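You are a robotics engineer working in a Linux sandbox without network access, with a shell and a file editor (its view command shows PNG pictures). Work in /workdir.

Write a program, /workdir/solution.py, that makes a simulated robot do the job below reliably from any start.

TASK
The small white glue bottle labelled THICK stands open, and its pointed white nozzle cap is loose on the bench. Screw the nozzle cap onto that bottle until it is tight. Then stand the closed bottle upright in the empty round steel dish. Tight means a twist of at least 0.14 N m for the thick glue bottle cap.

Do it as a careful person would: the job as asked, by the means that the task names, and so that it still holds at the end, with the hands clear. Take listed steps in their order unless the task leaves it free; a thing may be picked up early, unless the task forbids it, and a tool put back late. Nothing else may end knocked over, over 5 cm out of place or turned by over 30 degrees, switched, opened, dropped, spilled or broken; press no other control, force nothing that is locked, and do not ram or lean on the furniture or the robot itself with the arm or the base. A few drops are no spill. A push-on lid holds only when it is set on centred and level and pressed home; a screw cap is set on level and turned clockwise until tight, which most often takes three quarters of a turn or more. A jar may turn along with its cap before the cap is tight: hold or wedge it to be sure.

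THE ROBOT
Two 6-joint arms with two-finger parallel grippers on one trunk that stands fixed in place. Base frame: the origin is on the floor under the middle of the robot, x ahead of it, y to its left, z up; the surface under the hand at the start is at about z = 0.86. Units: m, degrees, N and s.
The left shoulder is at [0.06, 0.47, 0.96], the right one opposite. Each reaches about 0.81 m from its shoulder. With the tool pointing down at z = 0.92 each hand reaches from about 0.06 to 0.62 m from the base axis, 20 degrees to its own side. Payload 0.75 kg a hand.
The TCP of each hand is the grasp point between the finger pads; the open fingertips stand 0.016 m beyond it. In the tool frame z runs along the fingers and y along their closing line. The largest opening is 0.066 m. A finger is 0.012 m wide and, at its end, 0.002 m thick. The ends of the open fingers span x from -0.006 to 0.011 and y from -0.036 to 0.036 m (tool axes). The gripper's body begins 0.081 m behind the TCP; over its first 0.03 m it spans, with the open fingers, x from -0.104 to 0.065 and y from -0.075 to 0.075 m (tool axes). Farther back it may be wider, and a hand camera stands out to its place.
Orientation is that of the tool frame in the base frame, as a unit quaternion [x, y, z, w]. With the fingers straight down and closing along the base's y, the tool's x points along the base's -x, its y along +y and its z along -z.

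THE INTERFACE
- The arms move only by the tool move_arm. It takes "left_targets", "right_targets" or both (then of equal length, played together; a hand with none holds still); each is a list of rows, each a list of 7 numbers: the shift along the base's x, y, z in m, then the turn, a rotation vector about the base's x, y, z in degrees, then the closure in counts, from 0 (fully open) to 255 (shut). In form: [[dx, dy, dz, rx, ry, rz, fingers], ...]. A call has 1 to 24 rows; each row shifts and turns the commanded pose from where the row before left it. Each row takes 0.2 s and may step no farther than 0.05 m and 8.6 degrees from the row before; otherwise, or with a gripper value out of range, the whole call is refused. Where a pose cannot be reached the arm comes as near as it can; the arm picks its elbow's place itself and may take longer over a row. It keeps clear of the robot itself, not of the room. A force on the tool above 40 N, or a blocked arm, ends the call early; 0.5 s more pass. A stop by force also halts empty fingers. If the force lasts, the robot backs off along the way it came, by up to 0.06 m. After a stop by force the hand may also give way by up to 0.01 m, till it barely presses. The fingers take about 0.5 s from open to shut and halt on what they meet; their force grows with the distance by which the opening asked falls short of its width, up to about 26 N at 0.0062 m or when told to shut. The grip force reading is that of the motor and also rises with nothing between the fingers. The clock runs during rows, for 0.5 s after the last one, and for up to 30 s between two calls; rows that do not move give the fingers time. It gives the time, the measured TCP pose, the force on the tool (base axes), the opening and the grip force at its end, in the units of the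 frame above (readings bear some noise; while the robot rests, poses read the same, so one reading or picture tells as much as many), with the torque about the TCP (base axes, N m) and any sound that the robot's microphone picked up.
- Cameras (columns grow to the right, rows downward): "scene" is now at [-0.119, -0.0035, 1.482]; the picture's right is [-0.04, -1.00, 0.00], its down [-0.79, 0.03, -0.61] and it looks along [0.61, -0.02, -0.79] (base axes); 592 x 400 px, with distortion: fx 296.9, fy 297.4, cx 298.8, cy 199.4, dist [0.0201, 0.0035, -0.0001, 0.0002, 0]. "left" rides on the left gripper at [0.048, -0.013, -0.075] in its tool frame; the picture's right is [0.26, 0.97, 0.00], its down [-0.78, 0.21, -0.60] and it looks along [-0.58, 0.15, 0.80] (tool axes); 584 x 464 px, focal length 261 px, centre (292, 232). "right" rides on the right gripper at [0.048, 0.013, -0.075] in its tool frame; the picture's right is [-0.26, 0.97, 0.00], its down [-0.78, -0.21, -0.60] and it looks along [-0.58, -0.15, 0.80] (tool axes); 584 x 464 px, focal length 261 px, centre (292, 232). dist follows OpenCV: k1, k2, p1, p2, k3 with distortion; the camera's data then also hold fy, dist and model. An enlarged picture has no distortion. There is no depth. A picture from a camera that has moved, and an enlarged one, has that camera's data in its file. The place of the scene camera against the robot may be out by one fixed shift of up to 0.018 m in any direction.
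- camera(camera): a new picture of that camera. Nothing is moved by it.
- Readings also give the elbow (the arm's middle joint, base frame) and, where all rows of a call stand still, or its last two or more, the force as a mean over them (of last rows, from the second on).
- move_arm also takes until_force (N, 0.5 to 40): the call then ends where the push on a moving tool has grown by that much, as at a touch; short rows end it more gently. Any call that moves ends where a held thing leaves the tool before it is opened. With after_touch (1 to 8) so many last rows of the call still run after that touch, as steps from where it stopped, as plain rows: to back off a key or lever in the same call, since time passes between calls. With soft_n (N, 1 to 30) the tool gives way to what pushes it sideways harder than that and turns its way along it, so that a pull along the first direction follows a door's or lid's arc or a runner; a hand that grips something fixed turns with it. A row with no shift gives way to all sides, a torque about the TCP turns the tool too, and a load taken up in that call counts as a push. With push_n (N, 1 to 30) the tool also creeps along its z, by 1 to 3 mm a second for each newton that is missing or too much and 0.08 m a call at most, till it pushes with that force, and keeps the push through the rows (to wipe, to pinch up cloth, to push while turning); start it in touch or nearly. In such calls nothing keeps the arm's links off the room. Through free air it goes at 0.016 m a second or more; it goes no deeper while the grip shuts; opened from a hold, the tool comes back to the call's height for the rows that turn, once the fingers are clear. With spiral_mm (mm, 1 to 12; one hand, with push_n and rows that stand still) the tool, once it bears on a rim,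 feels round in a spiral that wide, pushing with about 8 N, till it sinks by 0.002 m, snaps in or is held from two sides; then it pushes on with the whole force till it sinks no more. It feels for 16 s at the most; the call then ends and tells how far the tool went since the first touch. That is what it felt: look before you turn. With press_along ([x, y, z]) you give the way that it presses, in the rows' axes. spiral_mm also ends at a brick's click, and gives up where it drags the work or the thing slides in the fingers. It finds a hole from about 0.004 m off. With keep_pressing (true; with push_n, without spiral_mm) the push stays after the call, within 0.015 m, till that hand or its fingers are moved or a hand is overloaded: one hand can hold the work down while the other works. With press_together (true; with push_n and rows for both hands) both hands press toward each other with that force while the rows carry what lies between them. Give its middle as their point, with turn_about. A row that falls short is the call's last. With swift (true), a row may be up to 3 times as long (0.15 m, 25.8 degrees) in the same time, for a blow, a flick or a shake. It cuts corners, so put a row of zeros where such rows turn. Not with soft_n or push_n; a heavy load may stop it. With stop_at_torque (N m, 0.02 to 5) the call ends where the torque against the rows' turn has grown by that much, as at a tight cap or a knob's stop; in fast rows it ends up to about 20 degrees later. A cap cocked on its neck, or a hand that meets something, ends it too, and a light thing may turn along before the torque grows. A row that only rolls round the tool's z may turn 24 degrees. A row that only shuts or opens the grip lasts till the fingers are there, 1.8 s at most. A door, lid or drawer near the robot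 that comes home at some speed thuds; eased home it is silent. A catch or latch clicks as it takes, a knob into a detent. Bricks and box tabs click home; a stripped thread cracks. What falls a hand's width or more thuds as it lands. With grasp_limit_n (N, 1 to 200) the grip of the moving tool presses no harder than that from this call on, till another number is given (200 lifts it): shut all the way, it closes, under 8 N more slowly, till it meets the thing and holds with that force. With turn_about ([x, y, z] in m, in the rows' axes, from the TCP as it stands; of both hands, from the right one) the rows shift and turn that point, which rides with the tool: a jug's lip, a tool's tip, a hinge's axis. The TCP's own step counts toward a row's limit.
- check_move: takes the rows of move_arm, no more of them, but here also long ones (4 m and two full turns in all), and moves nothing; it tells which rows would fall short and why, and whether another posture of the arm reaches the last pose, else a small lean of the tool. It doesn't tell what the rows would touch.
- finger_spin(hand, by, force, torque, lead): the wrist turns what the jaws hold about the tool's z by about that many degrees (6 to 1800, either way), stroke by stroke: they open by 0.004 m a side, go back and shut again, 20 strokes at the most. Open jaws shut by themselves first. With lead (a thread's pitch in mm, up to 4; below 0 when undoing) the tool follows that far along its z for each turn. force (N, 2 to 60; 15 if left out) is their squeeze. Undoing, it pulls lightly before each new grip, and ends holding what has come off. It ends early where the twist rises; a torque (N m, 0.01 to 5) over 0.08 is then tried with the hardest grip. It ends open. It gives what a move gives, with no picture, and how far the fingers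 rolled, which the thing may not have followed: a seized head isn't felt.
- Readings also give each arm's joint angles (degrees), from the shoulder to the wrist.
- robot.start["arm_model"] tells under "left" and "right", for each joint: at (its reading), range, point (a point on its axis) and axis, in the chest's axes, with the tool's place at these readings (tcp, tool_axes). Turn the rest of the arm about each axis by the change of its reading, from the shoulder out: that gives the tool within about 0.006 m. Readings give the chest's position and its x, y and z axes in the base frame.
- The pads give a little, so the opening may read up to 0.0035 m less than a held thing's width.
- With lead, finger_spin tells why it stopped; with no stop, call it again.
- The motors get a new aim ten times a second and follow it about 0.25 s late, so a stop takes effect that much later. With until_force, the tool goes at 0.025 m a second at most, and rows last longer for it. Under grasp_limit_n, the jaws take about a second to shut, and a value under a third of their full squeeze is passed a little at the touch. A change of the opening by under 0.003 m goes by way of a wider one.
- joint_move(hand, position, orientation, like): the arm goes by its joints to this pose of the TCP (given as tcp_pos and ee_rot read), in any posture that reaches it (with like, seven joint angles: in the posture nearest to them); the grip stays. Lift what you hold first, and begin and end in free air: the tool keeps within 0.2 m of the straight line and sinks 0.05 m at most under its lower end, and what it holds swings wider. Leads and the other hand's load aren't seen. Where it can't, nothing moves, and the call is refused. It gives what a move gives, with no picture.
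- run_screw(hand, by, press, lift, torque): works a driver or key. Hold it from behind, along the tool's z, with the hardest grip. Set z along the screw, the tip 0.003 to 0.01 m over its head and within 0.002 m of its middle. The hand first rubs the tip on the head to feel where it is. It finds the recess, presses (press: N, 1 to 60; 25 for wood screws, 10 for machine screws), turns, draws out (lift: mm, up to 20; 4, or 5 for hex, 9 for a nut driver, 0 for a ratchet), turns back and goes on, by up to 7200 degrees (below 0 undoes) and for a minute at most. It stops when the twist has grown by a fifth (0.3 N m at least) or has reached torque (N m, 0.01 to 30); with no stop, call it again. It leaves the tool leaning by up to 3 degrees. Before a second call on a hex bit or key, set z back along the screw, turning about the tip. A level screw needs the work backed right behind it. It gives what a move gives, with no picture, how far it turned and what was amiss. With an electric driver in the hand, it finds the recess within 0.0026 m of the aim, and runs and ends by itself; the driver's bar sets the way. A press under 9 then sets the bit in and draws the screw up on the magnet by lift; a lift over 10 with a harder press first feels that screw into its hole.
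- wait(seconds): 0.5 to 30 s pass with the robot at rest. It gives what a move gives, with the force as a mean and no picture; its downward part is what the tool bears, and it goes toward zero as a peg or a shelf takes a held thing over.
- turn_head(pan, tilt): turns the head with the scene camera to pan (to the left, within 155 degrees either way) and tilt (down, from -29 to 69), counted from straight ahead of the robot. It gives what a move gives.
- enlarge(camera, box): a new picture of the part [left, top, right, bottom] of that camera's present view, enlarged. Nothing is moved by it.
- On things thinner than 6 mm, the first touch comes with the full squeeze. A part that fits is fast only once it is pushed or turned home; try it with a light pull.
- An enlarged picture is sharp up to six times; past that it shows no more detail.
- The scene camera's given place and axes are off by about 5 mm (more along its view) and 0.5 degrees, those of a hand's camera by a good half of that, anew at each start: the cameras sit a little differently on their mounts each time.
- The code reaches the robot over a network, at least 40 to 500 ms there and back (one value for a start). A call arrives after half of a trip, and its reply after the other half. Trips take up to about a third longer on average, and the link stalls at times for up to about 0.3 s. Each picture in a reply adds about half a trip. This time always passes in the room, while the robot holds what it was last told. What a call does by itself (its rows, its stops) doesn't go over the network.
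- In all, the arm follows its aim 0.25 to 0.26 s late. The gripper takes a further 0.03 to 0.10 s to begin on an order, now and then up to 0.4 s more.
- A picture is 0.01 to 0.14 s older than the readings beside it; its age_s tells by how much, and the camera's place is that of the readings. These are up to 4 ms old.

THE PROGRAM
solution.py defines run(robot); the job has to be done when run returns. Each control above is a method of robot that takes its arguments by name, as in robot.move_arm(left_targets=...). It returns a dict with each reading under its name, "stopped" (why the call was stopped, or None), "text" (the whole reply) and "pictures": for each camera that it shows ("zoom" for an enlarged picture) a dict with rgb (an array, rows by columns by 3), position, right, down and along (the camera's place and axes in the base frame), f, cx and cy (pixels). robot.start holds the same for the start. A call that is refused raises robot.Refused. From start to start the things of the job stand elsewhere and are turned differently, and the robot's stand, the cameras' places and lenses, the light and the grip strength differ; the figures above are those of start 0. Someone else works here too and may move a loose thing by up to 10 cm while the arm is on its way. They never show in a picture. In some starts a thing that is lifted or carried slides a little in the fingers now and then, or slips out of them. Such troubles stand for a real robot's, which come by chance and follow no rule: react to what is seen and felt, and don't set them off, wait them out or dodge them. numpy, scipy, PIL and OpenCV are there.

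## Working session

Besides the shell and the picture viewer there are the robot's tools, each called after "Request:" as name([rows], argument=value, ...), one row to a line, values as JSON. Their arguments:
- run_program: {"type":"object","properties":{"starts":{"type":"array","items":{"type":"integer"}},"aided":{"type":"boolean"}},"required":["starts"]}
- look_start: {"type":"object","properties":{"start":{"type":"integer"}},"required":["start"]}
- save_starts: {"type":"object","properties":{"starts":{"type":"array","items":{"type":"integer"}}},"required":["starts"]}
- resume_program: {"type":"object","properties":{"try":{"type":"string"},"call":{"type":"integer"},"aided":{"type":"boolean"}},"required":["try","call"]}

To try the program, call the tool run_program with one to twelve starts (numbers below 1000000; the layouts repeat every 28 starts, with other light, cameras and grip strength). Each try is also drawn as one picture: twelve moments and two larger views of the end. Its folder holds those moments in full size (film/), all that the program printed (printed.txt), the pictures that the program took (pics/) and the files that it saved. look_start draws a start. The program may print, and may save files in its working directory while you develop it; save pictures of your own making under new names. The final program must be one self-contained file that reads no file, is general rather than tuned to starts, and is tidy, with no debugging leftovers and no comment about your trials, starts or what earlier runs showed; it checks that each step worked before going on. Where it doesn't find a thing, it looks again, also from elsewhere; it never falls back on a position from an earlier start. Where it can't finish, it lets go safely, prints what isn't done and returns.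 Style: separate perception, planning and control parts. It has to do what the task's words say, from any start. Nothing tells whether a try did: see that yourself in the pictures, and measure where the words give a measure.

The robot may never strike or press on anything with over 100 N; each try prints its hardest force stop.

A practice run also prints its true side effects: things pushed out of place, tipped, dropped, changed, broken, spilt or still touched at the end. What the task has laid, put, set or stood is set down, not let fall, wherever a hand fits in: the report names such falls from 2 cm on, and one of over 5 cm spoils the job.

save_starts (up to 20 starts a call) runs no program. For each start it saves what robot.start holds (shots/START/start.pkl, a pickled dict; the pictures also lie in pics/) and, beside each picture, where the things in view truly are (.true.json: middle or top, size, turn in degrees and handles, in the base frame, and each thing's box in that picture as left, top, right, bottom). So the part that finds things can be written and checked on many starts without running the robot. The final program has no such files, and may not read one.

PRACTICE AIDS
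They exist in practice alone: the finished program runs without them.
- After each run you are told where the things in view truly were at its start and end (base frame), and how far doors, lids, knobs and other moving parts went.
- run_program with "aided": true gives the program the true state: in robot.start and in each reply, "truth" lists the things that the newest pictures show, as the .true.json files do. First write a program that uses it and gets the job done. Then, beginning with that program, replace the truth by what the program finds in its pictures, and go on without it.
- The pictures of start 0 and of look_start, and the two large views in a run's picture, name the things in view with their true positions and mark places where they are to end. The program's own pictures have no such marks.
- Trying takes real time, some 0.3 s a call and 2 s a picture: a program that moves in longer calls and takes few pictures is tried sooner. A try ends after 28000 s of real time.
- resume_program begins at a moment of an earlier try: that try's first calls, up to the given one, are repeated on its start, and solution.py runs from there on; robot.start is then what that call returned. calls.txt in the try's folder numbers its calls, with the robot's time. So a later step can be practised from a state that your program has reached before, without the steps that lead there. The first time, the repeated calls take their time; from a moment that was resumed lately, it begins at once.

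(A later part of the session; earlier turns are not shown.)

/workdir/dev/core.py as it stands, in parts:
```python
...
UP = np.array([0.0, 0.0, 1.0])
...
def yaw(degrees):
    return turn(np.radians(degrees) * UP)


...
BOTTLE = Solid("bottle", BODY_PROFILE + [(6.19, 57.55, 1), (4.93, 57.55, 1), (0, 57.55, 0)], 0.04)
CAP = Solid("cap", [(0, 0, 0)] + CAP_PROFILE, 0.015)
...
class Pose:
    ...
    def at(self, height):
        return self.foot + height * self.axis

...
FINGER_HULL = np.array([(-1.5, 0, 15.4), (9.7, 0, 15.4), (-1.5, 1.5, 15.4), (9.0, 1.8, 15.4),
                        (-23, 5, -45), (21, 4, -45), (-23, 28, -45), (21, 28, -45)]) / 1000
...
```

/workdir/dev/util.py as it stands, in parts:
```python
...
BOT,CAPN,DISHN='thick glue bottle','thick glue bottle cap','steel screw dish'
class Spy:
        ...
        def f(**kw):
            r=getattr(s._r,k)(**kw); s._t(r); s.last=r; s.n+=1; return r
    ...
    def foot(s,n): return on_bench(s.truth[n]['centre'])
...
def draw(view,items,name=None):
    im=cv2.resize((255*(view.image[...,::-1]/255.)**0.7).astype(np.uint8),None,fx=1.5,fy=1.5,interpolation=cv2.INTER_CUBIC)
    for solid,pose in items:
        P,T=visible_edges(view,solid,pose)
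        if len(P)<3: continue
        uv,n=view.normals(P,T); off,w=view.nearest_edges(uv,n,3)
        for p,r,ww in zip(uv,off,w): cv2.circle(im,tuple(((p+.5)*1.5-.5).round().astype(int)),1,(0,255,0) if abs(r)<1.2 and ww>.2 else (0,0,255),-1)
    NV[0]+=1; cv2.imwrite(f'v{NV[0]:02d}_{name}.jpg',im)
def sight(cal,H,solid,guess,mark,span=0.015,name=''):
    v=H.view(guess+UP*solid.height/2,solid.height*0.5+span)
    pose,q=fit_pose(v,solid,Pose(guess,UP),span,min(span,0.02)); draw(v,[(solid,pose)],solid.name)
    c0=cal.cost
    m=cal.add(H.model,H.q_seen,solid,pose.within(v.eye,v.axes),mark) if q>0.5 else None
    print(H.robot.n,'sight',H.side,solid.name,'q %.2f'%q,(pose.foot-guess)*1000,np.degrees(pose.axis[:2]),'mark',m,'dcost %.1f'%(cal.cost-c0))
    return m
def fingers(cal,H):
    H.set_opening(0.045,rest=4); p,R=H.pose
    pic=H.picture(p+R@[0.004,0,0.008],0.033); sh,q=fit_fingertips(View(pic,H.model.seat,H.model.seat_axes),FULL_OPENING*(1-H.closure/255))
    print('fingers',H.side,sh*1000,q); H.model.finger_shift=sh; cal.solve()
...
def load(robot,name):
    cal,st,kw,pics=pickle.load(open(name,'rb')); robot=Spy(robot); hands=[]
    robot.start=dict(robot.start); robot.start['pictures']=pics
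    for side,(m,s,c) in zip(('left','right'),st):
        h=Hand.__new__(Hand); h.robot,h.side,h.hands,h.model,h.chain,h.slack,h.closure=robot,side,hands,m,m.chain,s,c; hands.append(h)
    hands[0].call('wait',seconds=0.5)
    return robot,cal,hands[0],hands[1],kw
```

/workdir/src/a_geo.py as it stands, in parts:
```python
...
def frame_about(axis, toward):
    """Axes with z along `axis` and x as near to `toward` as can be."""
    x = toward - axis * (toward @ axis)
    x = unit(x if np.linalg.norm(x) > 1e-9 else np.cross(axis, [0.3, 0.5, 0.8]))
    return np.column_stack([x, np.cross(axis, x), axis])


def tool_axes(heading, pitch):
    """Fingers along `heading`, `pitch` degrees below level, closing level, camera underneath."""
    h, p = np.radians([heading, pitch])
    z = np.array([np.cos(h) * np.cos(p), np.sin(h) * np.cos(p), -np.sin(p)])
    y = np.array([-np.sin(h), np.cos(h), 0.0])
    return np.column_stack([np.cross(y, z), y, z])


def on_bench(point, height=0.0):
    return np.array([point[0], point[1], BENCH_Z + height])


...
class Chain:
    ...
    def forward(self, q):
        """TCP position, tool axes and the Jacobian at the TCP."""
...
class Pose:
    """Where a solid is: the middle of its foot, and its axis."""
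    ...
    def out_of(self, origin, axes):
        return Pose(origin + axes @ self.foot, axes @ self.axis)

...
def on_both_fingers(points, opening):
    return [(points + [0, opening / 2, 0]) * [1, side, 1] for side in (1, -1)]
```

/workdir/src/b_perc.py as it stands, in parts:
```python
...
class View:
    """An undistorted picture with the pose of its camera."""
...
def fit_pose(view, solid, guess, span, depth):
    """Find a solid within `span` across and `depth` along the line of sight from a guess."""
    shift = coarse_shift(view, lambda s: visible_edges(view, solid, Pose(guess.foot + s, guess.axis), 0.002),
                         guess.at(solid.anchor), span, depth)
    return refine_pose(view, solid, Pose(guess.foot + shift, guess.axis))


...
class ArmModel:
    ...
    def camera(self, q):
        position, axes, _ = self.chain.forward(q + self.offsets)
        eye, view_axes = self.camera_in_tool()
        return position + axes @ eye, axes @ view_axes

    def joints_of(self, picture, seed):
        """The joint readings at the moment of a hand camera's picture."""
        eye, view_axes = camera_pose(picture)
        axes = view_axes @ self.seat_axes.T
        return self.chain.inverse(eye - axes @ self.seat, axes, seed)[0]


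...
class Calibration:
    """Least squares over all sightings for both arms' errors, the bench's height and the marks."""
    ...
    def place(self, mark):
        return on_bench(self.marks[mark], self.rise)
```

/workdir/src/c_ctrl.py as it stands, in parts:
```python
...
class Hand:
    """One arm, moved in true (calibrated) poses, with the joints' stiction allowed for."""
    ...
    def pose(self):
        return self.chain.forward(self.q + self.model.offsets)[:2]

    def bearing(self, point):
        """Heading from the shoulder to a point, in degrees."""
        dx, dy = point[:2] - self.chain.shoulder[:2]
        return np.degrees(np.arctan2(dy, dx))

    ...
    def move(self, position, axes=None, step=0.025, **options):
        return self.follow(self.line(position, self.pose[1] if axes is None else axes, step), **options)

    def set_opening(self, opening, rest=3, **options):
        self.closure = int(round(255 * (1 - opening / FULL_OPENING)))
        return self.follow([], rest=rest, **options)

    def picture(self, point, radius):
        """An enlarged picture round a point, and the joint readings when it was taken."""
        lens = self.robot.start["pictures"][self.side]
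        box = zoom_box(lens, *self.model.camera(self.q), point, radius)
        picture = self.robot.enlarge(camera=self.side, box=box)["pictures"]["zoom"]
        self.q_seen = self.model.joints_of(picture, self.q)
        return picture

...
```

View /tmp/m.png

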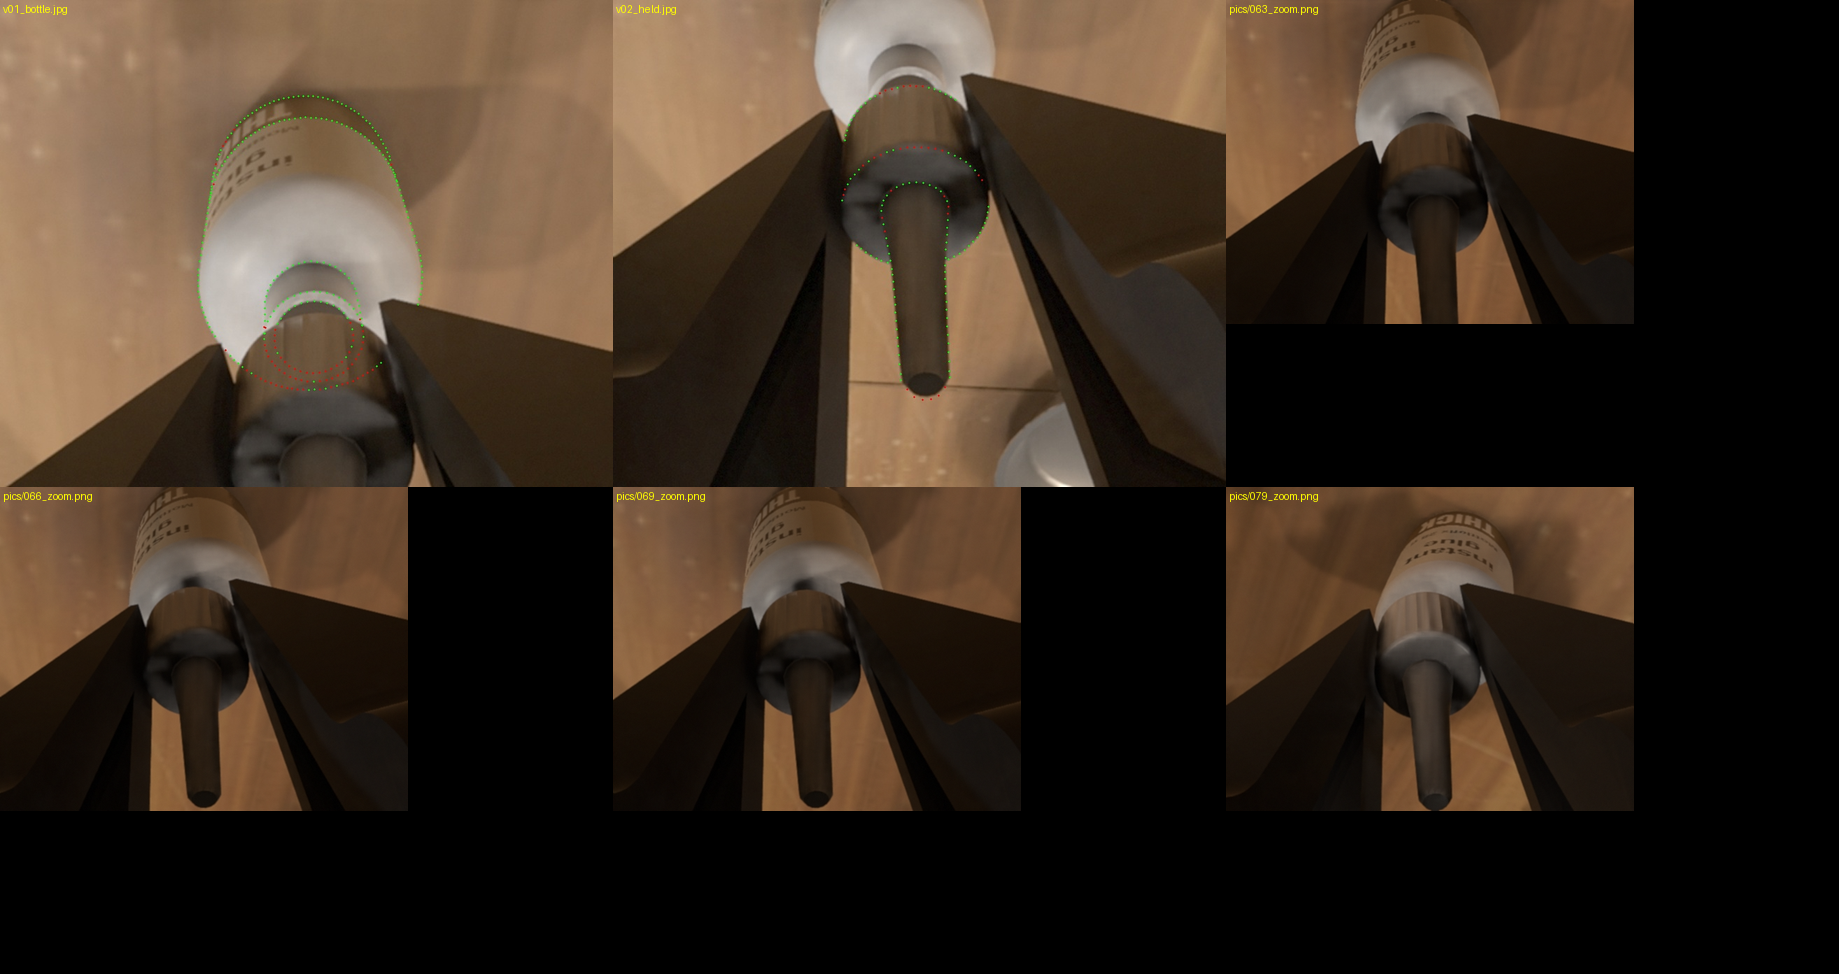

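```bash
cd /workdir/runs/011_start16 && cat pics/063_zoom.json && tail -22 ../010_start16/printed.txt && cat > /workdir/dev/t5.py <<'EOF'
import sys,json; sys.path.insert(0,'/workdir/dev')
from util import *
from PIL import Image
def pic(f):
    d=json.load(open(f+'.json')); d['rgb']=np.array(Image.open(f+'.png').convert('RGB')); return d
cal,st,kw,pics=pickle.load(open('state.pkl','rb')); m=st[1][0]; q=cal.sightings[-1].q
for n in ('057','058','063','066','069'):
    p=pic(f'pics/{n}_zoom'); q=m.joints_of(p,q); v=View(p,*m.camera(q)); P,A,_=m.chain.forward(q+m.offsets)
    v.screens=[ConvexHull(P+f@A.T).equations for f in on_both_fingers(FINGER_HULL,0.0164)]
    c,qc=fit_pose(v,CAP,kw['t'].out_of(P,A),0.004,0.004)
    a=np.linspace(0,6.28,24)[:,None]; F=frame_about(c.axis,np.array([1.,0,0]))
    ring=0.009*(np.cos(a)*F[:,0]+np.sin(a)*F[:,1])
    v.screens.append(ConvexHull(np.vstack([c.at(0)+ring,c.at(0.015)+ring])).equations)
    b,qb=fit_pose(v,BOTTLE,Pose(kw['b'],UP),0.004,0.004)
    print(n,'cap',c.foot*1000,np.degrees(c.axis[:2]),'%.2f'%qc,'neck',b.at(0.05755)*1000,np.degrees(b.axis[:2]),'%.2f'%qb, 'eye',v.eye*1000)
    draw(v,[(CAP,c),(BOTTLE,b)],'o'+n)
EOF
python3 /workdir/dev/t5.py
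```

```text
{"position": [0.3998, -0.12, 1.0176], "right": [-0.994, -0.0735, -0.0802], "down": [-0.107, 0.7925, 0.6004], "along": [0.0195, 0.6054, -0.7957], "f": 819.0, "cx": 254.3, "cy": 349.7, "age_s": 0.026}9 sight right cap q 0.92 [0.02 0.65 1.44] [ 0.66 -0.5 ] mark 0 dcost 1.5
11 sight right cap q 0.95 [-0.27 -0.25 -0.36] [-0.14  0.06] mark 0 dcost 0.7
13 sight right cap q 0.94 [-0.27  0.66  0.17] [-0.08 -0.08] mark 0 dcost 3.3
16 sight right bottle q 0.91 [-16.71   9.98   1.58] [-0.27 -0.25] mark 1 dcost 9.1
18 sight right bottle q 0.89 [-0.19  0.03  1.26] [ 0.09 -0.23] mark 1 dcost 3.9
errors [-0.    0.18  0.36  4.05  2.1  -0.73] [ 1.14 -4.69  1.57] [-0.18  0.09  0.02] -2.4994635386495547 [ 0.33 -0.12  0.86] [ 0.38 -0.06  0.86]
22 sight right cap q 0.86 [ 0.15  1.3  -2.42] [-0.16 -0.03] mark 0 dcost 3.7
   settle 0 [-0.13 -0.36  0.98] [-0.33 -0.18 -0.04]
   settle 0 [0.45 0.89 0.  ] [0.03 0.1  0.01]
   settle 1 [0.96 0.6  0.09] [ 0.12  0.03 -0.25]
   settle 2 [0.59 0.94 1.41] [ 0.33 -0.27 -0.  ]
   settle 3 [-1.16 -0.88  0.39] [-0.29  0.04  0.26]
   settle 4 [-0.22  0.25  0.18] [ 0.21 -0.04 -0.01]
29 before q 0.81 foot [-1.19  0.32 18.59] axis [-0.31  0.17] width 40.1
 24.2
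31 shut q 0.83 foot [-1.24 -0.14 18.88] axis [-0.63 -0.09] width 16.5
[0.35, -0.13, 0.882] yaw -90.0 tilt 0 z [0.86, 0.904]
33 lifted q 0.83 foot [-1.52 -0.19 19.23] axis [-0.74 -0.1 ] width 16.5
[0.351, -0.128, 0.965] yaw -90.0 tilt 0 z [0.944, 0.987]
35 sight right bottle q 0.90 [-0.24 -0.57  0.95] [ 0.1  -0.15] mark 1 dcost 3.7
36 over q 0.82 foot [-1.58 -0.19 19.35] axis [-0.86 -0.19] width 16.5
calls 37
057 cap [385.51 -66.3  930.81] [-1.    1.55] 0.70 neck [385.11 -64.48 915.02] [ 0.08 -0.1 ] 0.97 eye [ 394.9  -118.27 1023.86]
058 cap [385.51 -66.62 931.71] [0.12 1.61] 0.77 neck [385.06 -64.39 914.89] [ 0.12 -1.  ] 0.95 eye [ 394.9  -118.27 1023.96]
063 cap [385.7  -65.62 919.31] [0.36 1.47] 0.87 neck [385.24 -64.21 915.26] [0.03 0.02] 0.98 eye [ 395.11 -118.   1010.93]
066 cap [387.3  -66.34 912.51] [-0.24  2.02] 0.80 neck [385.07 -64.25 915.36] [-0.08  0.01] 0.96 eye [ 395.77 -117.74 1004.88]
069 cap [387.38 -66.11 912.72] [-0.05  0.55] 0.74 neck [385.15 -64.05 915.37] [-0.08  0.14] 0.94 eye [ 395.76 -117.55 1004.68]
```

```bash
cd /workdir && cat dev/t4.py dev/shapefit.py dev/mont.py dev/plot.py; for r in runs/008* runs/009* runs/007*; do echo $r $(ls $r/pics | grep -c png); done; cat runs/008_start16/solution.py
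```

```text
import sys;sys.path.insert(0,'/workdir/dev')
from kin import *; from vis import unit
import pickle
from scipy.optimize import least_squares
np.set_printoptions(precision=2,suppress=True,linewidth=200)
def nominal(side):
    s=1 if side=='left' else -1
    al=unit(np.array([-0.577,s*0.1527,0.8023])); ri=np.array([s*0.256,0.9667,0]); ri=unit(ri-al*(ri@al))
    return np.array([0.0482,-s*0.0128,-0.0747]),np.column_stack([ri,np.cross(al,ri),al])
FM=np.array([[-1.7,-0.61,2.27,0.16,0.5,-0.12],[-2.25,0.11,-3.28,-0.33,-0.03,0.13],[-1.88,-1.3,-1.81,0.01,0.15,-0.07],[5.41,-0.21,-2.96,-0.14,0.08,0.25],[-0.22,-2.96,-6.54,-0.49,0.04,0.06],[0.93,1.84,-4.29,-0.08,0.43,-0.01]])
sets=[]
for run in('007_start7','007_start9','007_start13'):
  st,F=pickle.load(open(f'/workdir/runs/{run}/fits.pkl','rb'))
  for side in('left','right'):
    K=Kin(st['arm_model'][side],np.array(st['chest position'])); t0,M0=nominal(side)
    O=[o for o in F if o['side']==side and o['q']>0.75]
    for o in O:
        o['R']=o['Rc']@M0.T; o['p']=o['eye']-o['R']@t0
        o['qq']=K.ik(o['p'],o['R'],np.radians(np.array(o['arm'][side+'_joint angles'])[K.idx]))[0]
    sets.append((K,t0,M0,O))
def res(x,show=False):
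    out=[]
    for k,(K,t0,M0,O) in enumerate(sets):
        y=x[5+14*k:19+14*k]
        for o in O:
            p,R=K.fk(o['qq']+np.radians(y[:6])); Rc=R@rotv(np.radians(FM[k,3:]+y[9:12]))@M0; eye=p+R@(t0+(FM[k,:3]+x[1:4]+y[6:9])/1000)
            a=Rc@o['ac']; f=eye+(Rc@o['fc']+a*0.04)*(1+x[0]/100)
            out.append(np.r_[(f-o['X']-[0,0,0.04+x[4]/1000])*1000-[y[12],y[13],0],np.degrees(a[:2])])
    out=np.array(out)
    if show: return out
    return np.r_[(out/[.4,.4,.4,.2,.2]).ravel(),x/np.r_[3,5,5,5,1,np.tile(np.r_[[3]*6,[.3]*3,[.15]*3,.7,.7],6)]]
s=least_squares(res,np.zeros(5+84),max_nfev=8); x=s.x
print('scale%,shift,dz',x[:5],np.sqrt(np.diag(np.linalg.inv(s.jac.T@s.jac)))[:5],res(x,1).std(0)); print(x[5:].reshape(6,14))
import sys;sys.path.insert(0,'/workdir/dev')
from vis import *
def fit_shape(make,par,views,poses,reaches=(10,8,6,5,4,3,3,2,2,2,2),fixed=()):
    names=[k for k in par if k not in fixed]; m=len(names); par=dict(par); poses=list(poses)
    for reach in reaches:
        S=Solid(make(par)); dS=[]
        for k in names:
            S2=Solid(make({**par,k:par[k]+1e-2})); dS.append(((S2.r-S.r)*100,(S2.z-S.z)*100))
        blocks=[];offs=[];ws=[];infos=[]
        for j,(v,(f,a)) in enumerate(zip(views,poses)):
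            P,T,K=S.contour(f,a,v.eye,0.0005); uv,n=image_normals(v,P,T); off,w=find_edges(v,uv,n,reach)
            A=pose_rows(v,P,n,f); rad=(P-f)-np.outer((P-f)@a,a); rad/=np.linalg.norm(rad,axis=1)[:,None]
            gr=(A[:,:3]*rad).sum(1); gz=A[:,:3]@a; i=K[:,0].astype(int); t=K[:,1]
            B=np.zeros((len(P),m+6*len(views)))
            for c,(dr,dz) in enumerate(dS): B[:,c]=gr*(dr[i]*(1-t)+dr[i+1]*t)+gz*(dz[i]*(1-t)+dz[i+1]*t)
            B[:,m+6*j:m+6*j+6]=A; blocks.append(B);offs.append(off);ws.append(w);infos.append(dict(uv=uv,res=off,w=w,K=K))
        A=np.vstack(blocks);off=np.concatenate(offs);w=np.concatenate(ws);x=np.zeros(A.shape[1])
        pr=np.diag([3.]*m+([1e2]*3+[1e1]*3)*len(views))
        for it in range(8):
            sd=max(0.5,reach*0.6*0.8**it); ww=w/(1+((off-A@x)/sd)**2)**2/(4*sd*sd)
            H=A.T@(ww[:,None]*A)+pr; x=np.linalg.solve(H,A.T@(ww*off))
        for c,k in enumerate(names): par[k]+=x[c]
        poses=[(f+x[m+6*j:m+6*j+3],unit(rotv(x[m+6*j+3:m+6*j+6])@a)) for j,(f,a) in enumerate(poses)]
    sd=np.sqrt(np.diag(np.linalg.inv(H))[:m])
    print({k:(round(float(par[k]),2),round(float(s),2)) for k,s in zip(names,sd)})
    return par,poses,infos
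def mkb(p): return [(0,0,0),(p['r0'],0,0),(p['R'],p['z1'],0),(p['R'],p['zb'],1),(p['R'],p['zs'],0),(p['rs'],p['zs2'],0),(p['rn'],p['zn'],1),(p['rn'],p['H'],1),(p['ri'],p['H'],1),(0,p['H'],0)]
PB=dict(r0=13.5,R=15.5,z1=2,zb=15,zs=43.5,rs=12.5,zs2=47.5,rn=6.3,zn=49.3,H=58,ri=4.9)
def mkc(p): return [(0,0,0),(p['R'],0,0),(p['R2'],p['zs'],1),(p['r1'],p['zs'],1),(p['r2'],26,0),(p['r3'],p['z3'],0),(p['r4'],p['H'],0),(0,p['H'],0)]
PC=dict(R=8.8,R2=8.8,zs=15.2,r1=3.8,r2=2.8,r3=2.05,z3=42.3,r4=1.4,H=43)
if __name__=='__main__':
    import pickle; from plot import grid; from kin import truth,BOT,CAP
    np.set_printoptions(precision=1,suppress=True,linewidth=200)
    L=pickle.load(open('/workdir/runs/006_start9/log.pkl','rb'))[1::2]
    V=[View(r['pictures']['zoom']) for r in L]; P=[(f,a) for k,f,a in pickle.load(open('/tmp/poses.pkl','rb'))]
    ims=[]
    for mk,par,sl,n in((mkb,PB,slice(0,5),BOT),(mkc,PC,slice(5,10),CAP)):
        ps=[]
        for v,(f,a) in zip(V[sl],P[sl]):
            S=Solid(mk(par)); a=np.array([0,0,1.]) if n==BOT else a
            sc,f=search(v,S,f,a,0.004,0.012,2); f,a,_=refine(v,S,f,a,(8,6,4,3)); ps.append((f,a))
        par,ps,infos=fit_shape(mk,par,V[sl],ps,fixed=('H','r0','z1'))
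        for v,(f,a),info in zip(V[sl],ps,infos):
            print((f-truth(L[0],n)*[1,1,0]-[0,0,.86])*1000,np.degrees(a[:2]),np.mean(abs(info['res'])<1).round(2))
            im=overlay(v,info); c=(info['uv'].mean(0)*2).astype(int); x0,y0=max(0,c[0]-190),max(0,c[1]-320)
            ims.append(im[y0:y0+640,x0:x0+380])
    grid([ims[i] for i in (1,2,4,6,9)],5,'/tmp/m.png')
import sys
from PIL import Image, ImageDraw
def mont(files,out,cols=3,scale=1.0,crop=None):
    ims=[Image.open(f).convert('RGB') for f in files]
    if crop: ims=[i.crop(crop) for i in ims]
    ims=[i.resize((int(i.width*scale),int(i.height*scale)),Image.LANCZOS) for i in ims]
    w=max(i.width for i in ims);h=max(i.height for i in ims)
    rows=(len(ims)+cols-1)//cols
    W=Image.new('RGB',(w*min(cols,len(ims)),h*rows))
    for k,(i,f) in enumerate(zip(ims,files)):
        d=ImageDraw.Draw(i); d.text((3,3),'/'.join(f.replace('/pics','').split('/')[-2:]),fill=(255,255,0))
        W.paste(i,((k%cols)*w,(k//cols)*h))
    W.save(out)
if __name__=='__main__':
    mont(sys.argv[4:],sys.argv[1],int(sys.argv[2]),float(sys.argv[3]))
import numpy as np, cv2
COL=[(0,0,255),(0,160,0),(255,0,0),(0,160,200),(200,0,200),(160,160,0),(0,0,0)]
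def plot(series,title='',w=440,h=320,dots=True):
    im=np.full((h,w,3),255,np.uint8)
    X=np.concatenate([np.asarray(s[0],float) for s in series]);Y=np.concatenate([np.asarray(s[1],float) for s in series])
    x0,x1,y0,y1=np.nanmin(X),np.nanmax(X),np.nanmin(Y),np.nanmax(Y)
    if y1==y0:y1+=1
    f=lambda x,y:(int(45+(x-x0)/(x1-x0)*(w-55)),int(h-20-(y-y0)/(y1-y0)*(h-40)))
    for t in np.linspace(0,1,5):
        y=y0+t*(y1-y0);x=x0+t*(x1-x0)
        cv2.line(im,f(x0,y),f(x1,y),(225,225,225));cv2.line(im,f(x,y0),f(x,y1),(225,225,225))
        cv2.putText(im,'%.3g'%y,(0,f(x0,y)[1]+4),0,0.38,(0,0,0));cv2.putText(im,'%.3g'%x,(f(x,y0)[0]-15,h-5),0,0.38,(0,0,0))
    for k,s in enumerate(series):
        P=[f(x,y) for x,y in zip(s[0],s[1]) if np.isfinite(y)]
        if len(s)<3: cv2.polylines(im,[np.array(P)],False,COL[k%7],1,cv2.LINE_AA)
        if dots:
            for p in P: cv2.circle(im,p,2,COL[k%7],-1)
    cv2.putText(im,title,(50,13),0,0.45,(0,0,0))
    return im
def grid(ims,cols,out):
    h=max(i.shape[0] for i in ims);w=max(i.shape[1] for i in ims)
    rows=(len(ims)+cols-1)//cols
    W=np.zeros((h*rows,w*cols,3),np.uint8)
    for k,i in enumerate(ims): W[k//cols*h:k//cols*h+i.shape[0],k%cols*w:k%cols*w+i.shape[1]]=i
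    cv2.imwrite(out,W)
runs/008_start16 3
runs/009_start13 11
runs/009_start7 11
runs/009_start9 11
runs/007_start13 59
runs/007_start7 59
runs/007_start9 59
import sys,os,pickle
sys.path.insert(0,'/workdir/dev')
from kin import *
def run(robot):
    R=Arm(robot,'right'); L=Arm(robot,'left')
    log=[]
    X=np.array([0.33,-0.10,0.96]); RR=tool_R(radial('right',X),90)
    R.go(X,RR)
    q0,_=R.kin.ik(R.cp,R.cR,R.q)
    def goq(q,tag,n=None,hold=2):
        p,Rr=R.kin.fk(q); r=R.go(p,Rr,hold=hold,n=n)
        log.append((tag,q.copy(),R.q,R.qr,R.p,R.f,R.m,r['time']))
    for j in range(5):
        q=q0.copy(); q[j]-=np.radians(3); goq(q,('pre',j),n=3)
        q=q0.copy(); goq(q,('pre',j),n=3)
        for k in range(20):
            q[j]+=np.radians(0.06); goq(q,('stair',j))
        for k in range(3):
            r=robot.wait(seconds=2); R.take(r); log.append((('wait',j),q.copy(),R.q,R.qr,R.p,R.f,R.m,r['time']))
        goq(q0,('pre',j))
    rng=np.random.default_rng(0)
    for n in (1,3,8):
      for k in range(14):
        t=q0+np.radians(rng.uniform(-0.3,0.3,6))
        goq(t-np.radians([1.0,3.5,1.5,1.5,1.5,1.5])*[1,1,-1,1,1,1],('back',n),n=2,hold=0)
        goq(t,('appr',n),n=n)
    pickle.dump((log,R.kin),open('log.pkl','wb'))
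```

```bash
cd /workdir && cat > solution.py <<'EOF'
import sys; sys.path.insert(0,'/workdir/dev')
from util import *
def run(robot):
    robot=Spy(robot); hands=[]; L=Hand(robot,'left',hands); R=Hand(robot,'right',hands)
    cal=Calibration([L.model,R.model]); log=[]
    L.move(np.array([0.25,0.40,1.10]),tool_axes(-20,90))
    c=robot.foot(CAPN); hd=R.bearing(c); cm=None
    R.move(on_bench(c,0.14),tool_axes(hd,90)); fingers(cal,R); R.set_opening(0.066)
    for dh,pitch,back,h in((0,90,0,0.14),(0,55,0.04,0.10),(-70,90,0,0.10)):
        A=tool_axes(hd+dh,pitch); R.move(on_bench(c,h)-back*yaw(hd+dh)[:,0],A)
        cm=sight(cal,R,CAP,c,cm,0.025 if cm is None else 0.015); c=cal.place(cm)
    off=c-robot.foot(CAPN); off[2]=0
    for name,solid,hh in((CAPN,CAP,0.043),(BOT,BOTTLE,0.058),(DISHN,None,0.018)):
        R.move(on_bench(R.pose[0],0.16)); robot.camera(camera='scene')
        c=robot.foot(name)+off; hd=R.bearing(c)
        for dh,pitch,back,h in((0,90,0,0.12),(0,90,0.0,0.03),(60,90,0.03,0.07),(120,90,0.0,0.05),(60,90,0.0,0.14),(-60,90,0.04,0.04),(0,60,0.06,0.10),(0,45,0.05,0.05),(0,25,0.04,0.09),(30,50,0.10,0.08),(-30,50,0.02,0.07),(0,75,0.02,0.10)):
            if name==DISHN: h+=0.04; back+=0.04*(pitch>=75)
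            A=tool_axes(hd+dh,pitch)
            try: R.move(on_bench(c,hh+h)-back*yaw(hd+dh)[:,0],A,rest=2)
            except Failure as e: print('skip',name,dh,pitch); continue
            pic=R.picture(c+UP*hh/2,0.04 if solid else 0.06)
            log.append(dict(name=name,pic={k:v for k,v in pic.items()},q=R.q_seen,truth=robot.foot(name),c=c))
    pickle.dump((R.model,log),open('views.pkl','wb')); print(robot.n)
EOF
```

```text
(no output)
```

Request:
run_program(starts=[16,7], aided=true)

```text
start 16: the program ran to its end; ended at 73 s after 50 calls; force stops 0; side effects: none; picture: runs/012_start16/film.png
truly, at the start (base frame, m): thick glue bottle middle [0.401, -0.075, 0.889], turned -176.0 degrees; screw dish top [0.315, 0.068, 0.862], turned -175.0 degrees; steel screw dish middle [0.315, 0.068, 0.869], turned -175.0 degrees; thick glue bottle cap middle [0.35, -0.13, 0.881], turned -90.0 degrees; green battery middle [0.51, -0.135, 0.887], turned -90.0 degrees; black spare pickup middle [0.54, -0.21, 0.873], turned -90.0 degrees; bass thumbwheel middle [0.661, 0.112, 0.971], turned to 0.0 degrees (shut 0.0, open 360.0); soldering iron middle [0.641, -0.335, 0.904], turned 0.0 degrees; pickup selector switch middle [0.6, 0.316, 0.967], turned to -0.0 degrees (shut -22.0, open 22.0); soldering iron stand middle [0.63, -0.335, 0.889], turned -90.0 degrees
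truly, at the end (base frame, m): thick glue bottle middle [0.401, -0.075, 0.889], turned -176.0 degrees; screw dish top [0.315, 0.068, 0.862], turned -175.0 degrees; steel screw dish middle [0.315, 0.068, 0.869], turned -175.0 degrees; thick glue bottle cap middle [0.35, -0.13, 0.881], turned -90.0 degrees; green battery middle [0.51, -0.135, 0.887], turned -90.0 degrees; black spare pickup middle [0.54, -0.21, 0.873], turned -90.0 degrees; bass thumbwheel middle [0.661, 0.112, 0.971], turned to 0.0 degrees (shut 0.0, open 360.0); pickup selector switch middle [0.6, 0.316, 0.967], turned to -0.0 degrees (shut -22.0, open 22.0); guitar bridge middle [0.545, 0.485, 0.869], turned -10.0 degrees; tailpiece middle [0.7, -0.01, 0.966], turned to -0.0 degrees (shut 0.0, open 110.0); green buffing compound bar middle [0.603, 0.432, 0.871], turned -84.0 degrees
truly, parts that move: bass thumbwheel turns from 0 (shut) to 360 (open) degrees: 0 at the start, 0 to 0 on the way, 0 at the end; pickup selector switch turns from -22 (shut) to 22 (open) degrees: -0 at the start, -0 to -0 on the way, -0 at the end; tailpiece turns from 0 (shut) to 110 (open) degrees: -0 at the start, -0 to -0 on the way, -0 at the end; top tool chest drawer slides from 0 (shut) to 375 (open) mm: 0 at the start, 0 to 0 on the way, 0 at the end; treble thumbwheel turns from 0 (shut) to 360 (open) degrees: 0 at the start, 0 to 0 on the way, 0 at the end
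fingers right [-1.17  4.57 -1.84] 0.7976190447807312
7 sight right cap q 0.97 [14.22  5.16 -0.46] [-4.93  0.68] mark 0 dcost 3.8
9 sight right cap q 0.94 [-0.38  1.75  0.45] [ 0.78 -0.39] mark 0 dcost 1.5
11 sight right cap q 0.93 [-0.47 -0.41 -0.52] [-0.06 -0.12] mark 0 dcost 1.4
skip thick glue bottle cap -30 50
skip thick glue bottle cap 0 75
skip thick glue bottle 0 90
skip thick glue bottle 0 90
skip thick glue bottle 60 90
skip thick glue bottle 120 90
skip thick glue bottle 60 90
skip thick glue bottle -60 90
skip thick glue bottle 0 60
skip thick glue bottle 0 45
skip thick glue bottle -30 50
skip thick glue bottle 0 75
skip steel screw dish 0 90
skip steel screw dish 0 90
skip steel screw dish 60 90
skip steel screw dish 120 90
skip steel screw dish 60 90
skip steel screw dish -60 90
skip steel screw dish 0 60
skip steel screw dish 0 45
50

start 7: the program ran to its end; ended at 87 s after 58 calls; force stops 0; side effects: none; picture: runs/012_start7/film.png
truly, at the start (base frame, m): thick glue bottle middle [0.368, -0.004, 0.889], turned -3.0 degrees; screw dish top [0.379, 0.109, 0.862], turned -152.0 degrees; thick glue bottle cap middle [0.35, -0.13, 0.881], turned -90.0 degrees; steel screw dish middle [0.379, 0.109, 0.869], turned -152.0 degrees; green battery middle [0.51, -0.135, 0.887], turned -90.0 degrees; black spare pickup middle [0.54, -0.21, 0.873], turned -90.0 degrees; pickup selector switch middle [0.6, 0.316, 0.967], turned to -0.0 degrees (shut -22.0, open 22.0); bass thumbwheel middle [0.661, 0.112, 0.971], turned to 0.0 degrees (shut 0.0, open 360.0); soldering iron middle [0.641, -0.335, 0.904], turned 0.0 degrees; tailpiece middle [0.7, -0.01, 0.966], turned to -0.0 degrees (shut 0.0, open 110.0)
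truly, at the end (base frame, m): thick glue bottle middle [0.368, -0.004, 0.889], turned -3.0 degrees; screw dish top [0.379, 0.109, 0.862], turned -152.0 degrees; steel screw dish middle [0.379, 0.109, 0.869], turned -152.0 degrees; thick glue bottle cap middle [0.35, -0.13, 0.881], turned -90.0 degrees; green battery middle [0.51, -0.135, 0.887], turned -90.0 degrees; bass thumbwheel middle [0.661, 0.112, 0.971], turned to 0.0 degrees (shut 0.0, open 360.0); tailpiece middle [0.7, -0.01, 0.966], turned to -0.0 degrees (shut 0.0, open 110.0); black spare pickup middle [0.54, -0.21, 0.873], turned -90.0 degrees; pickup selector switch middle [0.6, 0.316, 0.967], turned to -0.0 degrees (shut -22.0, open 22.0); guitar bridge middle [0.545, 0.485, 0.869], turned -10.0 degrees; treble thumbwheel middle [0.739, 0.115, 0.971], turned to 0.0 degrees (shut 0.0, open 360.0); gold guitar middle [0.7, 0.398, 0.926], turned -90.0 degrees; green buffing compound bar middle [0.603, 0.432, 0.871], turned -84.0 degrees; neck pickup middle [0.741, 0.225, 0.982], turned -108.0 degrees; braided pickup lead middle [0.737, 0.19, 0.894]
truly, parts that move: pickup selector switch turns from -22 (shut) to 22 (open) degrees: -0 at the start, -0 to -0 on the way, -0 at the end; bass thumbwheel turns from 0 (shut) to 360 (open) degrees: 0 at the start, 0 to 0 on the way, 0 at the end; tailpiece turns from 0 (shut) to 110 (open) degrees: -0 at the start, -0 to -0 on the way, -0 at the end; top tool chest drawer slides from 0 (shut) to 375 (open) mm: 0 at the start, 0 to 0 on the way, 0 at the end; treble thumbwheel turns from 0 (shut) to 360 (open) degrees: 0 at the start, 0 to 0 on the way, 0 at the end; neck volume knob turns from 0 (shut) to 300 (open) degrees: 0 at the start, 0 to 0 on the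 way, 0 at the end
fingers right [ 3.06 -0.48  0.97] 0.8928571343421936
7 sight right cap q 0.97 [ 6.4   4.41 -2.77] [-2.23 -0.01] mark 0 dcost 1.6
9 sight right cap q 0.94 [-0.39  0.48  1.11] [ 1.46 -0.93] mark 0 dcost 2.0
11 sight right cap q 0.93 [-0.54 -0.73 -0.12] [-0.17 -0.13] mark 0 dcost 2.4
skip thick glue bottle cap -30 50
skip thick glue bottle cap 0 75
skip thick glue bottle 0 90
skip thick glue bottle 0 90
skip thick glue bottle 60 90
skip thick glue bottle 120 90
skip thick glue bottle 60 90
skip thick glue bottle -60 90
skip thick glue bottle 0 60
skip thick glue bottle 0 45
skip steel screw dish 0 90
skip steel screw dish 0 90
skip steel screw dish 60 90
skip steel screw dish 120 90
skip steel screw dish 60 90
skip steel screw dish -60 90
58
```

```bash
cd /workdir && sed -i 's/(0,25,0.04,0.09),(30,50,0.10,0.08),(-30,50,0.02,0.07)/(0,50,0.0,0.02),(20,60,0.10,0.08),(-20,60,0.02,0.07)/' solution.py && sed -i "s/except Failure as e: print('skip',name,dh,pitch); continue/except Failure as e: print('skip',name,dh,pitch,np.degrees(R.q)); continue/" solution.py
```

```text
(no output)
```

Request:
run_program(starts=[16,7], aided=true)

```text
start 16: the program ran to its end; ended at 101 s after 72 calls; force stops 0; side effects: none; picture: runs/013_start16/film.png
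truly, at the start (base frame, m): thick glue bottle middle [0.401, -0.075, 0.889], turned -176.0 degrees; screw dish top [0.315, 0.068, 0.862], turned -175.0 degrees; steel screw dish middle [0.315, 0.068, 0.869], turned -175.0 degrees; thick glue bottle cap middle [0.35, -0.13, 0.881], turned -90.0 degrees; green battery middle [0.51, -0.135, 0.887], turned -90.0 degrees; black spare pickup middle [0.54, -0.21, 0.873], turned -90.0 degrees; bass thumbwheel middle [0.661, 0.112, 0.971], turned to 0.0 degrees (shut 0.0, open 360.0); soldering iron middle [0.641, -0.335, 0.904], turned 0.0 degrees; pickup selector switch middle [0.6, 0.316, 0.967], turned to -0.0 degrees (shut -22.0, open 22.0); soldering iron stand middle [0.63, -0.335, 0.889], turned -90.0 degrees
truly, at the end (base frame, m): thick glue bottle middle [0.439, -0.021, 0.889], turned -179.0 degrees; screw dish top [0.315, 0.068, 0.862], turned -175.0 degrees; steel screw dish middle [0.315, 0.068, 0.869], turned -175.0 degrees; thick glue bottle cap middle [0.35, -0.13, 0.881], turned -90.0 degrees; green battery middle [0.51, -0.135, 0.887], turned -90.0 degrees; black spare pickup middle [0.54, -0.21, 0.873], turned -90.0 degrees; bass thumbwheel middle [0.661, 0.112, 0.971], turned to 0.0 degrees (shut 0.0, open 360.0); pickup selector switch middle [0.6, 0.316, 0.967], turned to -0.0 degrees (shut -22.0, open 22.0); guitar bridge middle [0.545, 0.485, 0.869], turned -10.0 degrees; tailpiece middle [0.7, -0.01, 0.966], turned to -0.0 degrees (shut 0.0, open 110.0); green buffing compound bar middle [0.603, 0.432, 0.871], turned -84.0 degrees
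truly, parts that move: bass thumbwheel turns from 0 (shut) to 360 (open) degrees: 0 at the start, 0 to 0 on the way, 0 at the end; pickup selector switch turns from -22 (shut) to 22 (open) degrees: -0 at the start, -0 to -0 on the way, -0 at the end; tailpiece turns from 0 (shut) to 110 (open) degrees: -0 at the start, -0 to -0 on the way, -0 at the end; top tool chest drawer slides from 0 (shut) to 375 (open) mm: 0 at the start, 0 to 0 on the way, 0 at the end; treble thumbwheel turns from 0 (shut) to 360 (open) degrees: 0 at the start, 0 to 0 on the way, 0 at the end; neck volume knob turns from 0 (shut) to 300 (open) degrees: 0 at the start, 0 to 0 on the way, 0 at the end
fingers right [-1.17  4.57 -1.84] 0.7976190447807312
7 sight right cap q 0.98 [14.1   5.24 -0.56] [-4.98  0.73] mark 0 dcost 3.9
9 sight right cap q 0.94 [-0.35  1.15  0.45] [ 0.83 -0.36] mark 0 dcost 1.1
11 sight right cap q 0.94 [-0.36 -0.75 -0.16] [-0.12 -0.14] mark 0 dcost 2.2
skip thick glue bottle 0 90 [51.28  3.79 94.39 -2.94 64.73 -0.26]
skip thick glue bottle 0 90 [51.28  3.79 94.39 -2.94 64.73 -0.26]
skip thick glue bottle 60 90 [51.28  3.79 94.39 -2.94 64.73 -0.26]
skip thick glue bottle 120 90 [51.28  3.79 94.39 -2.94 64.73 -0.26]
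skip thick glue bottle 60 90 [51.28  3.79 94.39 -2.94 64.73 -0.26]
skip steel screw dish 0 90 [51.24 34.59 47.86 -3.21 80.62  0.35]
skip steel screw dish 60 90 [66.43 46.09 39.55 -4.38 91.94  0.42]
skip steel screw dish 120 90 [66.43 46.09 39.55 -4.38 91.94  0.42]
skip steel screw dish 60 90 [66.43 46.09 39.55 -4.38 91.94  0.42]
72

start 7: the program ran to its end; ended at 113 s after 73 calls; force stops 0; side effects: none; picture: runs/013_start7/film.png
truly, at the start (base frame, m): thick glue bottle middle [0.368, -0.004, 0.889], turned -3.0 degrees; screw dish top [0.379, 0.109, 0.862], turned -152.0 degrees; thick glue bottle cap middle [0.35, -0.13, 0.881], turned -90.0 degrees; steel screw dish middle [0.379, 0.109, 0.869], turned -152.0 degrees; green battery middle [0.51, -0.135, 0.887], turned -90.0 degrees; black spare pickup middle [0.54, -0.21, 0.873], turned -90.0 degrees; pickup selector switch middle [0.6, 0.316, 0.967], turned to -0.0 degrees (shut -22.0, open 22.0); bass thumbwheel middle [0.661, 0.112, 0.971], turned to 0.0 degrees (shut 0.0, open 360.0); soldering iron middle [0.641, -0.335, 0.904], turned 0.0 degrees; tailpiece middle [0.7, -0.01, 0.966], turned to -0.0 degrees (shut 0.0, open 110.0)
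truly, at the end (base frame, m): thick glue bottle middle [0.368, -0.004, 0.889], turned -3.0 degrees; screw dish top [0.379, 0.109, 0.862], turned -152.0 degrees; steel screw dish middle [0.379, 0.109, 0.869], turned -152.0 degrees; thick glue bottle cap middle [0.35, -0.13, 0.881], turned -90.0 degrees; green battery middle [0.51, -0.135, 0.887], turned -90.0 degrees; bass thumbwheel middle [0.661, 0.112, 0.971], turned to 0.0 degrees (shut 0.0, open 360.0); tailpiece middle [0.7, -0.01, 0.966], turned to -0.0 degrees (shut 0.0, open 110.0); black spare pickup middle [0.54, -0.21, 0.873], turned -90.0 degrees; pickup selector switch middle [0.6, 0.316, 0.967], turned to -0.0 degrees (shut -22.0, open 22.0); guitar bridge middle [0.545, 0.485, 0.869], turned -10.0 degrees; treble thumbwheel middle [0.739, 0.115, 0.971], turned to 0.0 degrees (shut 0.0, open 360.0); gold guitar middle [0.7, 0.398, 0.926], turned -90.0 degrees; braided pickup lead middle [0.737, 0.19, 0.894]; neck pickup middle [0.741, 0.225, 0.982], turned -108.0 degrees; green buffing compound bar middle [0.603, 0.432, 0.871], turned -84.0 degrees; neck volume knob middle [0.797, 0.081, 0.972], turned to 0.0 degrees (shut 0.0, open 300.0)
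truly, parts that move: pickup selector switch turns from -22 (shut) to 22 (open) degrees: -0 at the start, -0 to -0 on the way, -0 at the end; bass thumbwheel turns from 0 (shut) to 360 (open) degrees: 0 at the start, 0 to 0 on the way, 0 at the end; tailpiece turns from 0 (shut) to 110 (open) degrees: -0 at the start, -0 to -0 on the way, -0 at the end; top tool chest drawer slides from 0 (shut) to 375 (open) mm: 0 at the start, 0 to 0 on the way, 0 at the end; treble thumbwheel turns from 0 (shut) to 360 (open) degrees: 0 at the start, 0 to 0 on the way, 0 at the end; neck volume knob turns from 0 (shut) to 300 (open) degrees: 0 at the start, 0 to 0 on the way, 0 at the end
fingers right [ 3.07 -0.47  0.96] 0.9047619104385376
7 sight right cap q 0.96 [ 6.37  4.47 -2.63] [-2.19 -0.03] mark 0 dcost 1.5
9 sight right cap q 0.95 [-0.3   0.55  1.12] [ 1.38 -0.79] mark 0 dcost 2.1
11 sight right cap q 0.93 [-0.39 -0.9  -0.24] [-0.15 -0.23] mark 0 dcost 3.2
skip thick glue bottle 0 90 [50.14  3.64 94.11 -0.47 66.14  1.8 ]
skip thick glue bottle 60 90 [  57.03   48.5    33.35   -0.42   98.31 -118.49]
skip thick glue bottle -60 90 [  57.03   48.5    33.35   -0.42   98.31 -118.49]
skip steel screw dish 0 90 [56.92 26.68 61.54 -0.32 75.53  1.66]
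skip steel screw dish 0 90 [56.92 26.68 61.54 -0.32 75.53  1.66]
skip steel screw dish 60 90 [56.92 26.68 61.54 -0.32 75.53  1.66]
skip steel screw dish 120 90 [56.92 26.68 61.54 -0.32 75.53  1.66]
skip steel screw dish 60 90 [56.92 26.68 61.54 -0.32 75.53  1.66]
skip steel screw dish -60 90 [56.92 26.68 61.54 -0.32 75.53  1.66]
73
```

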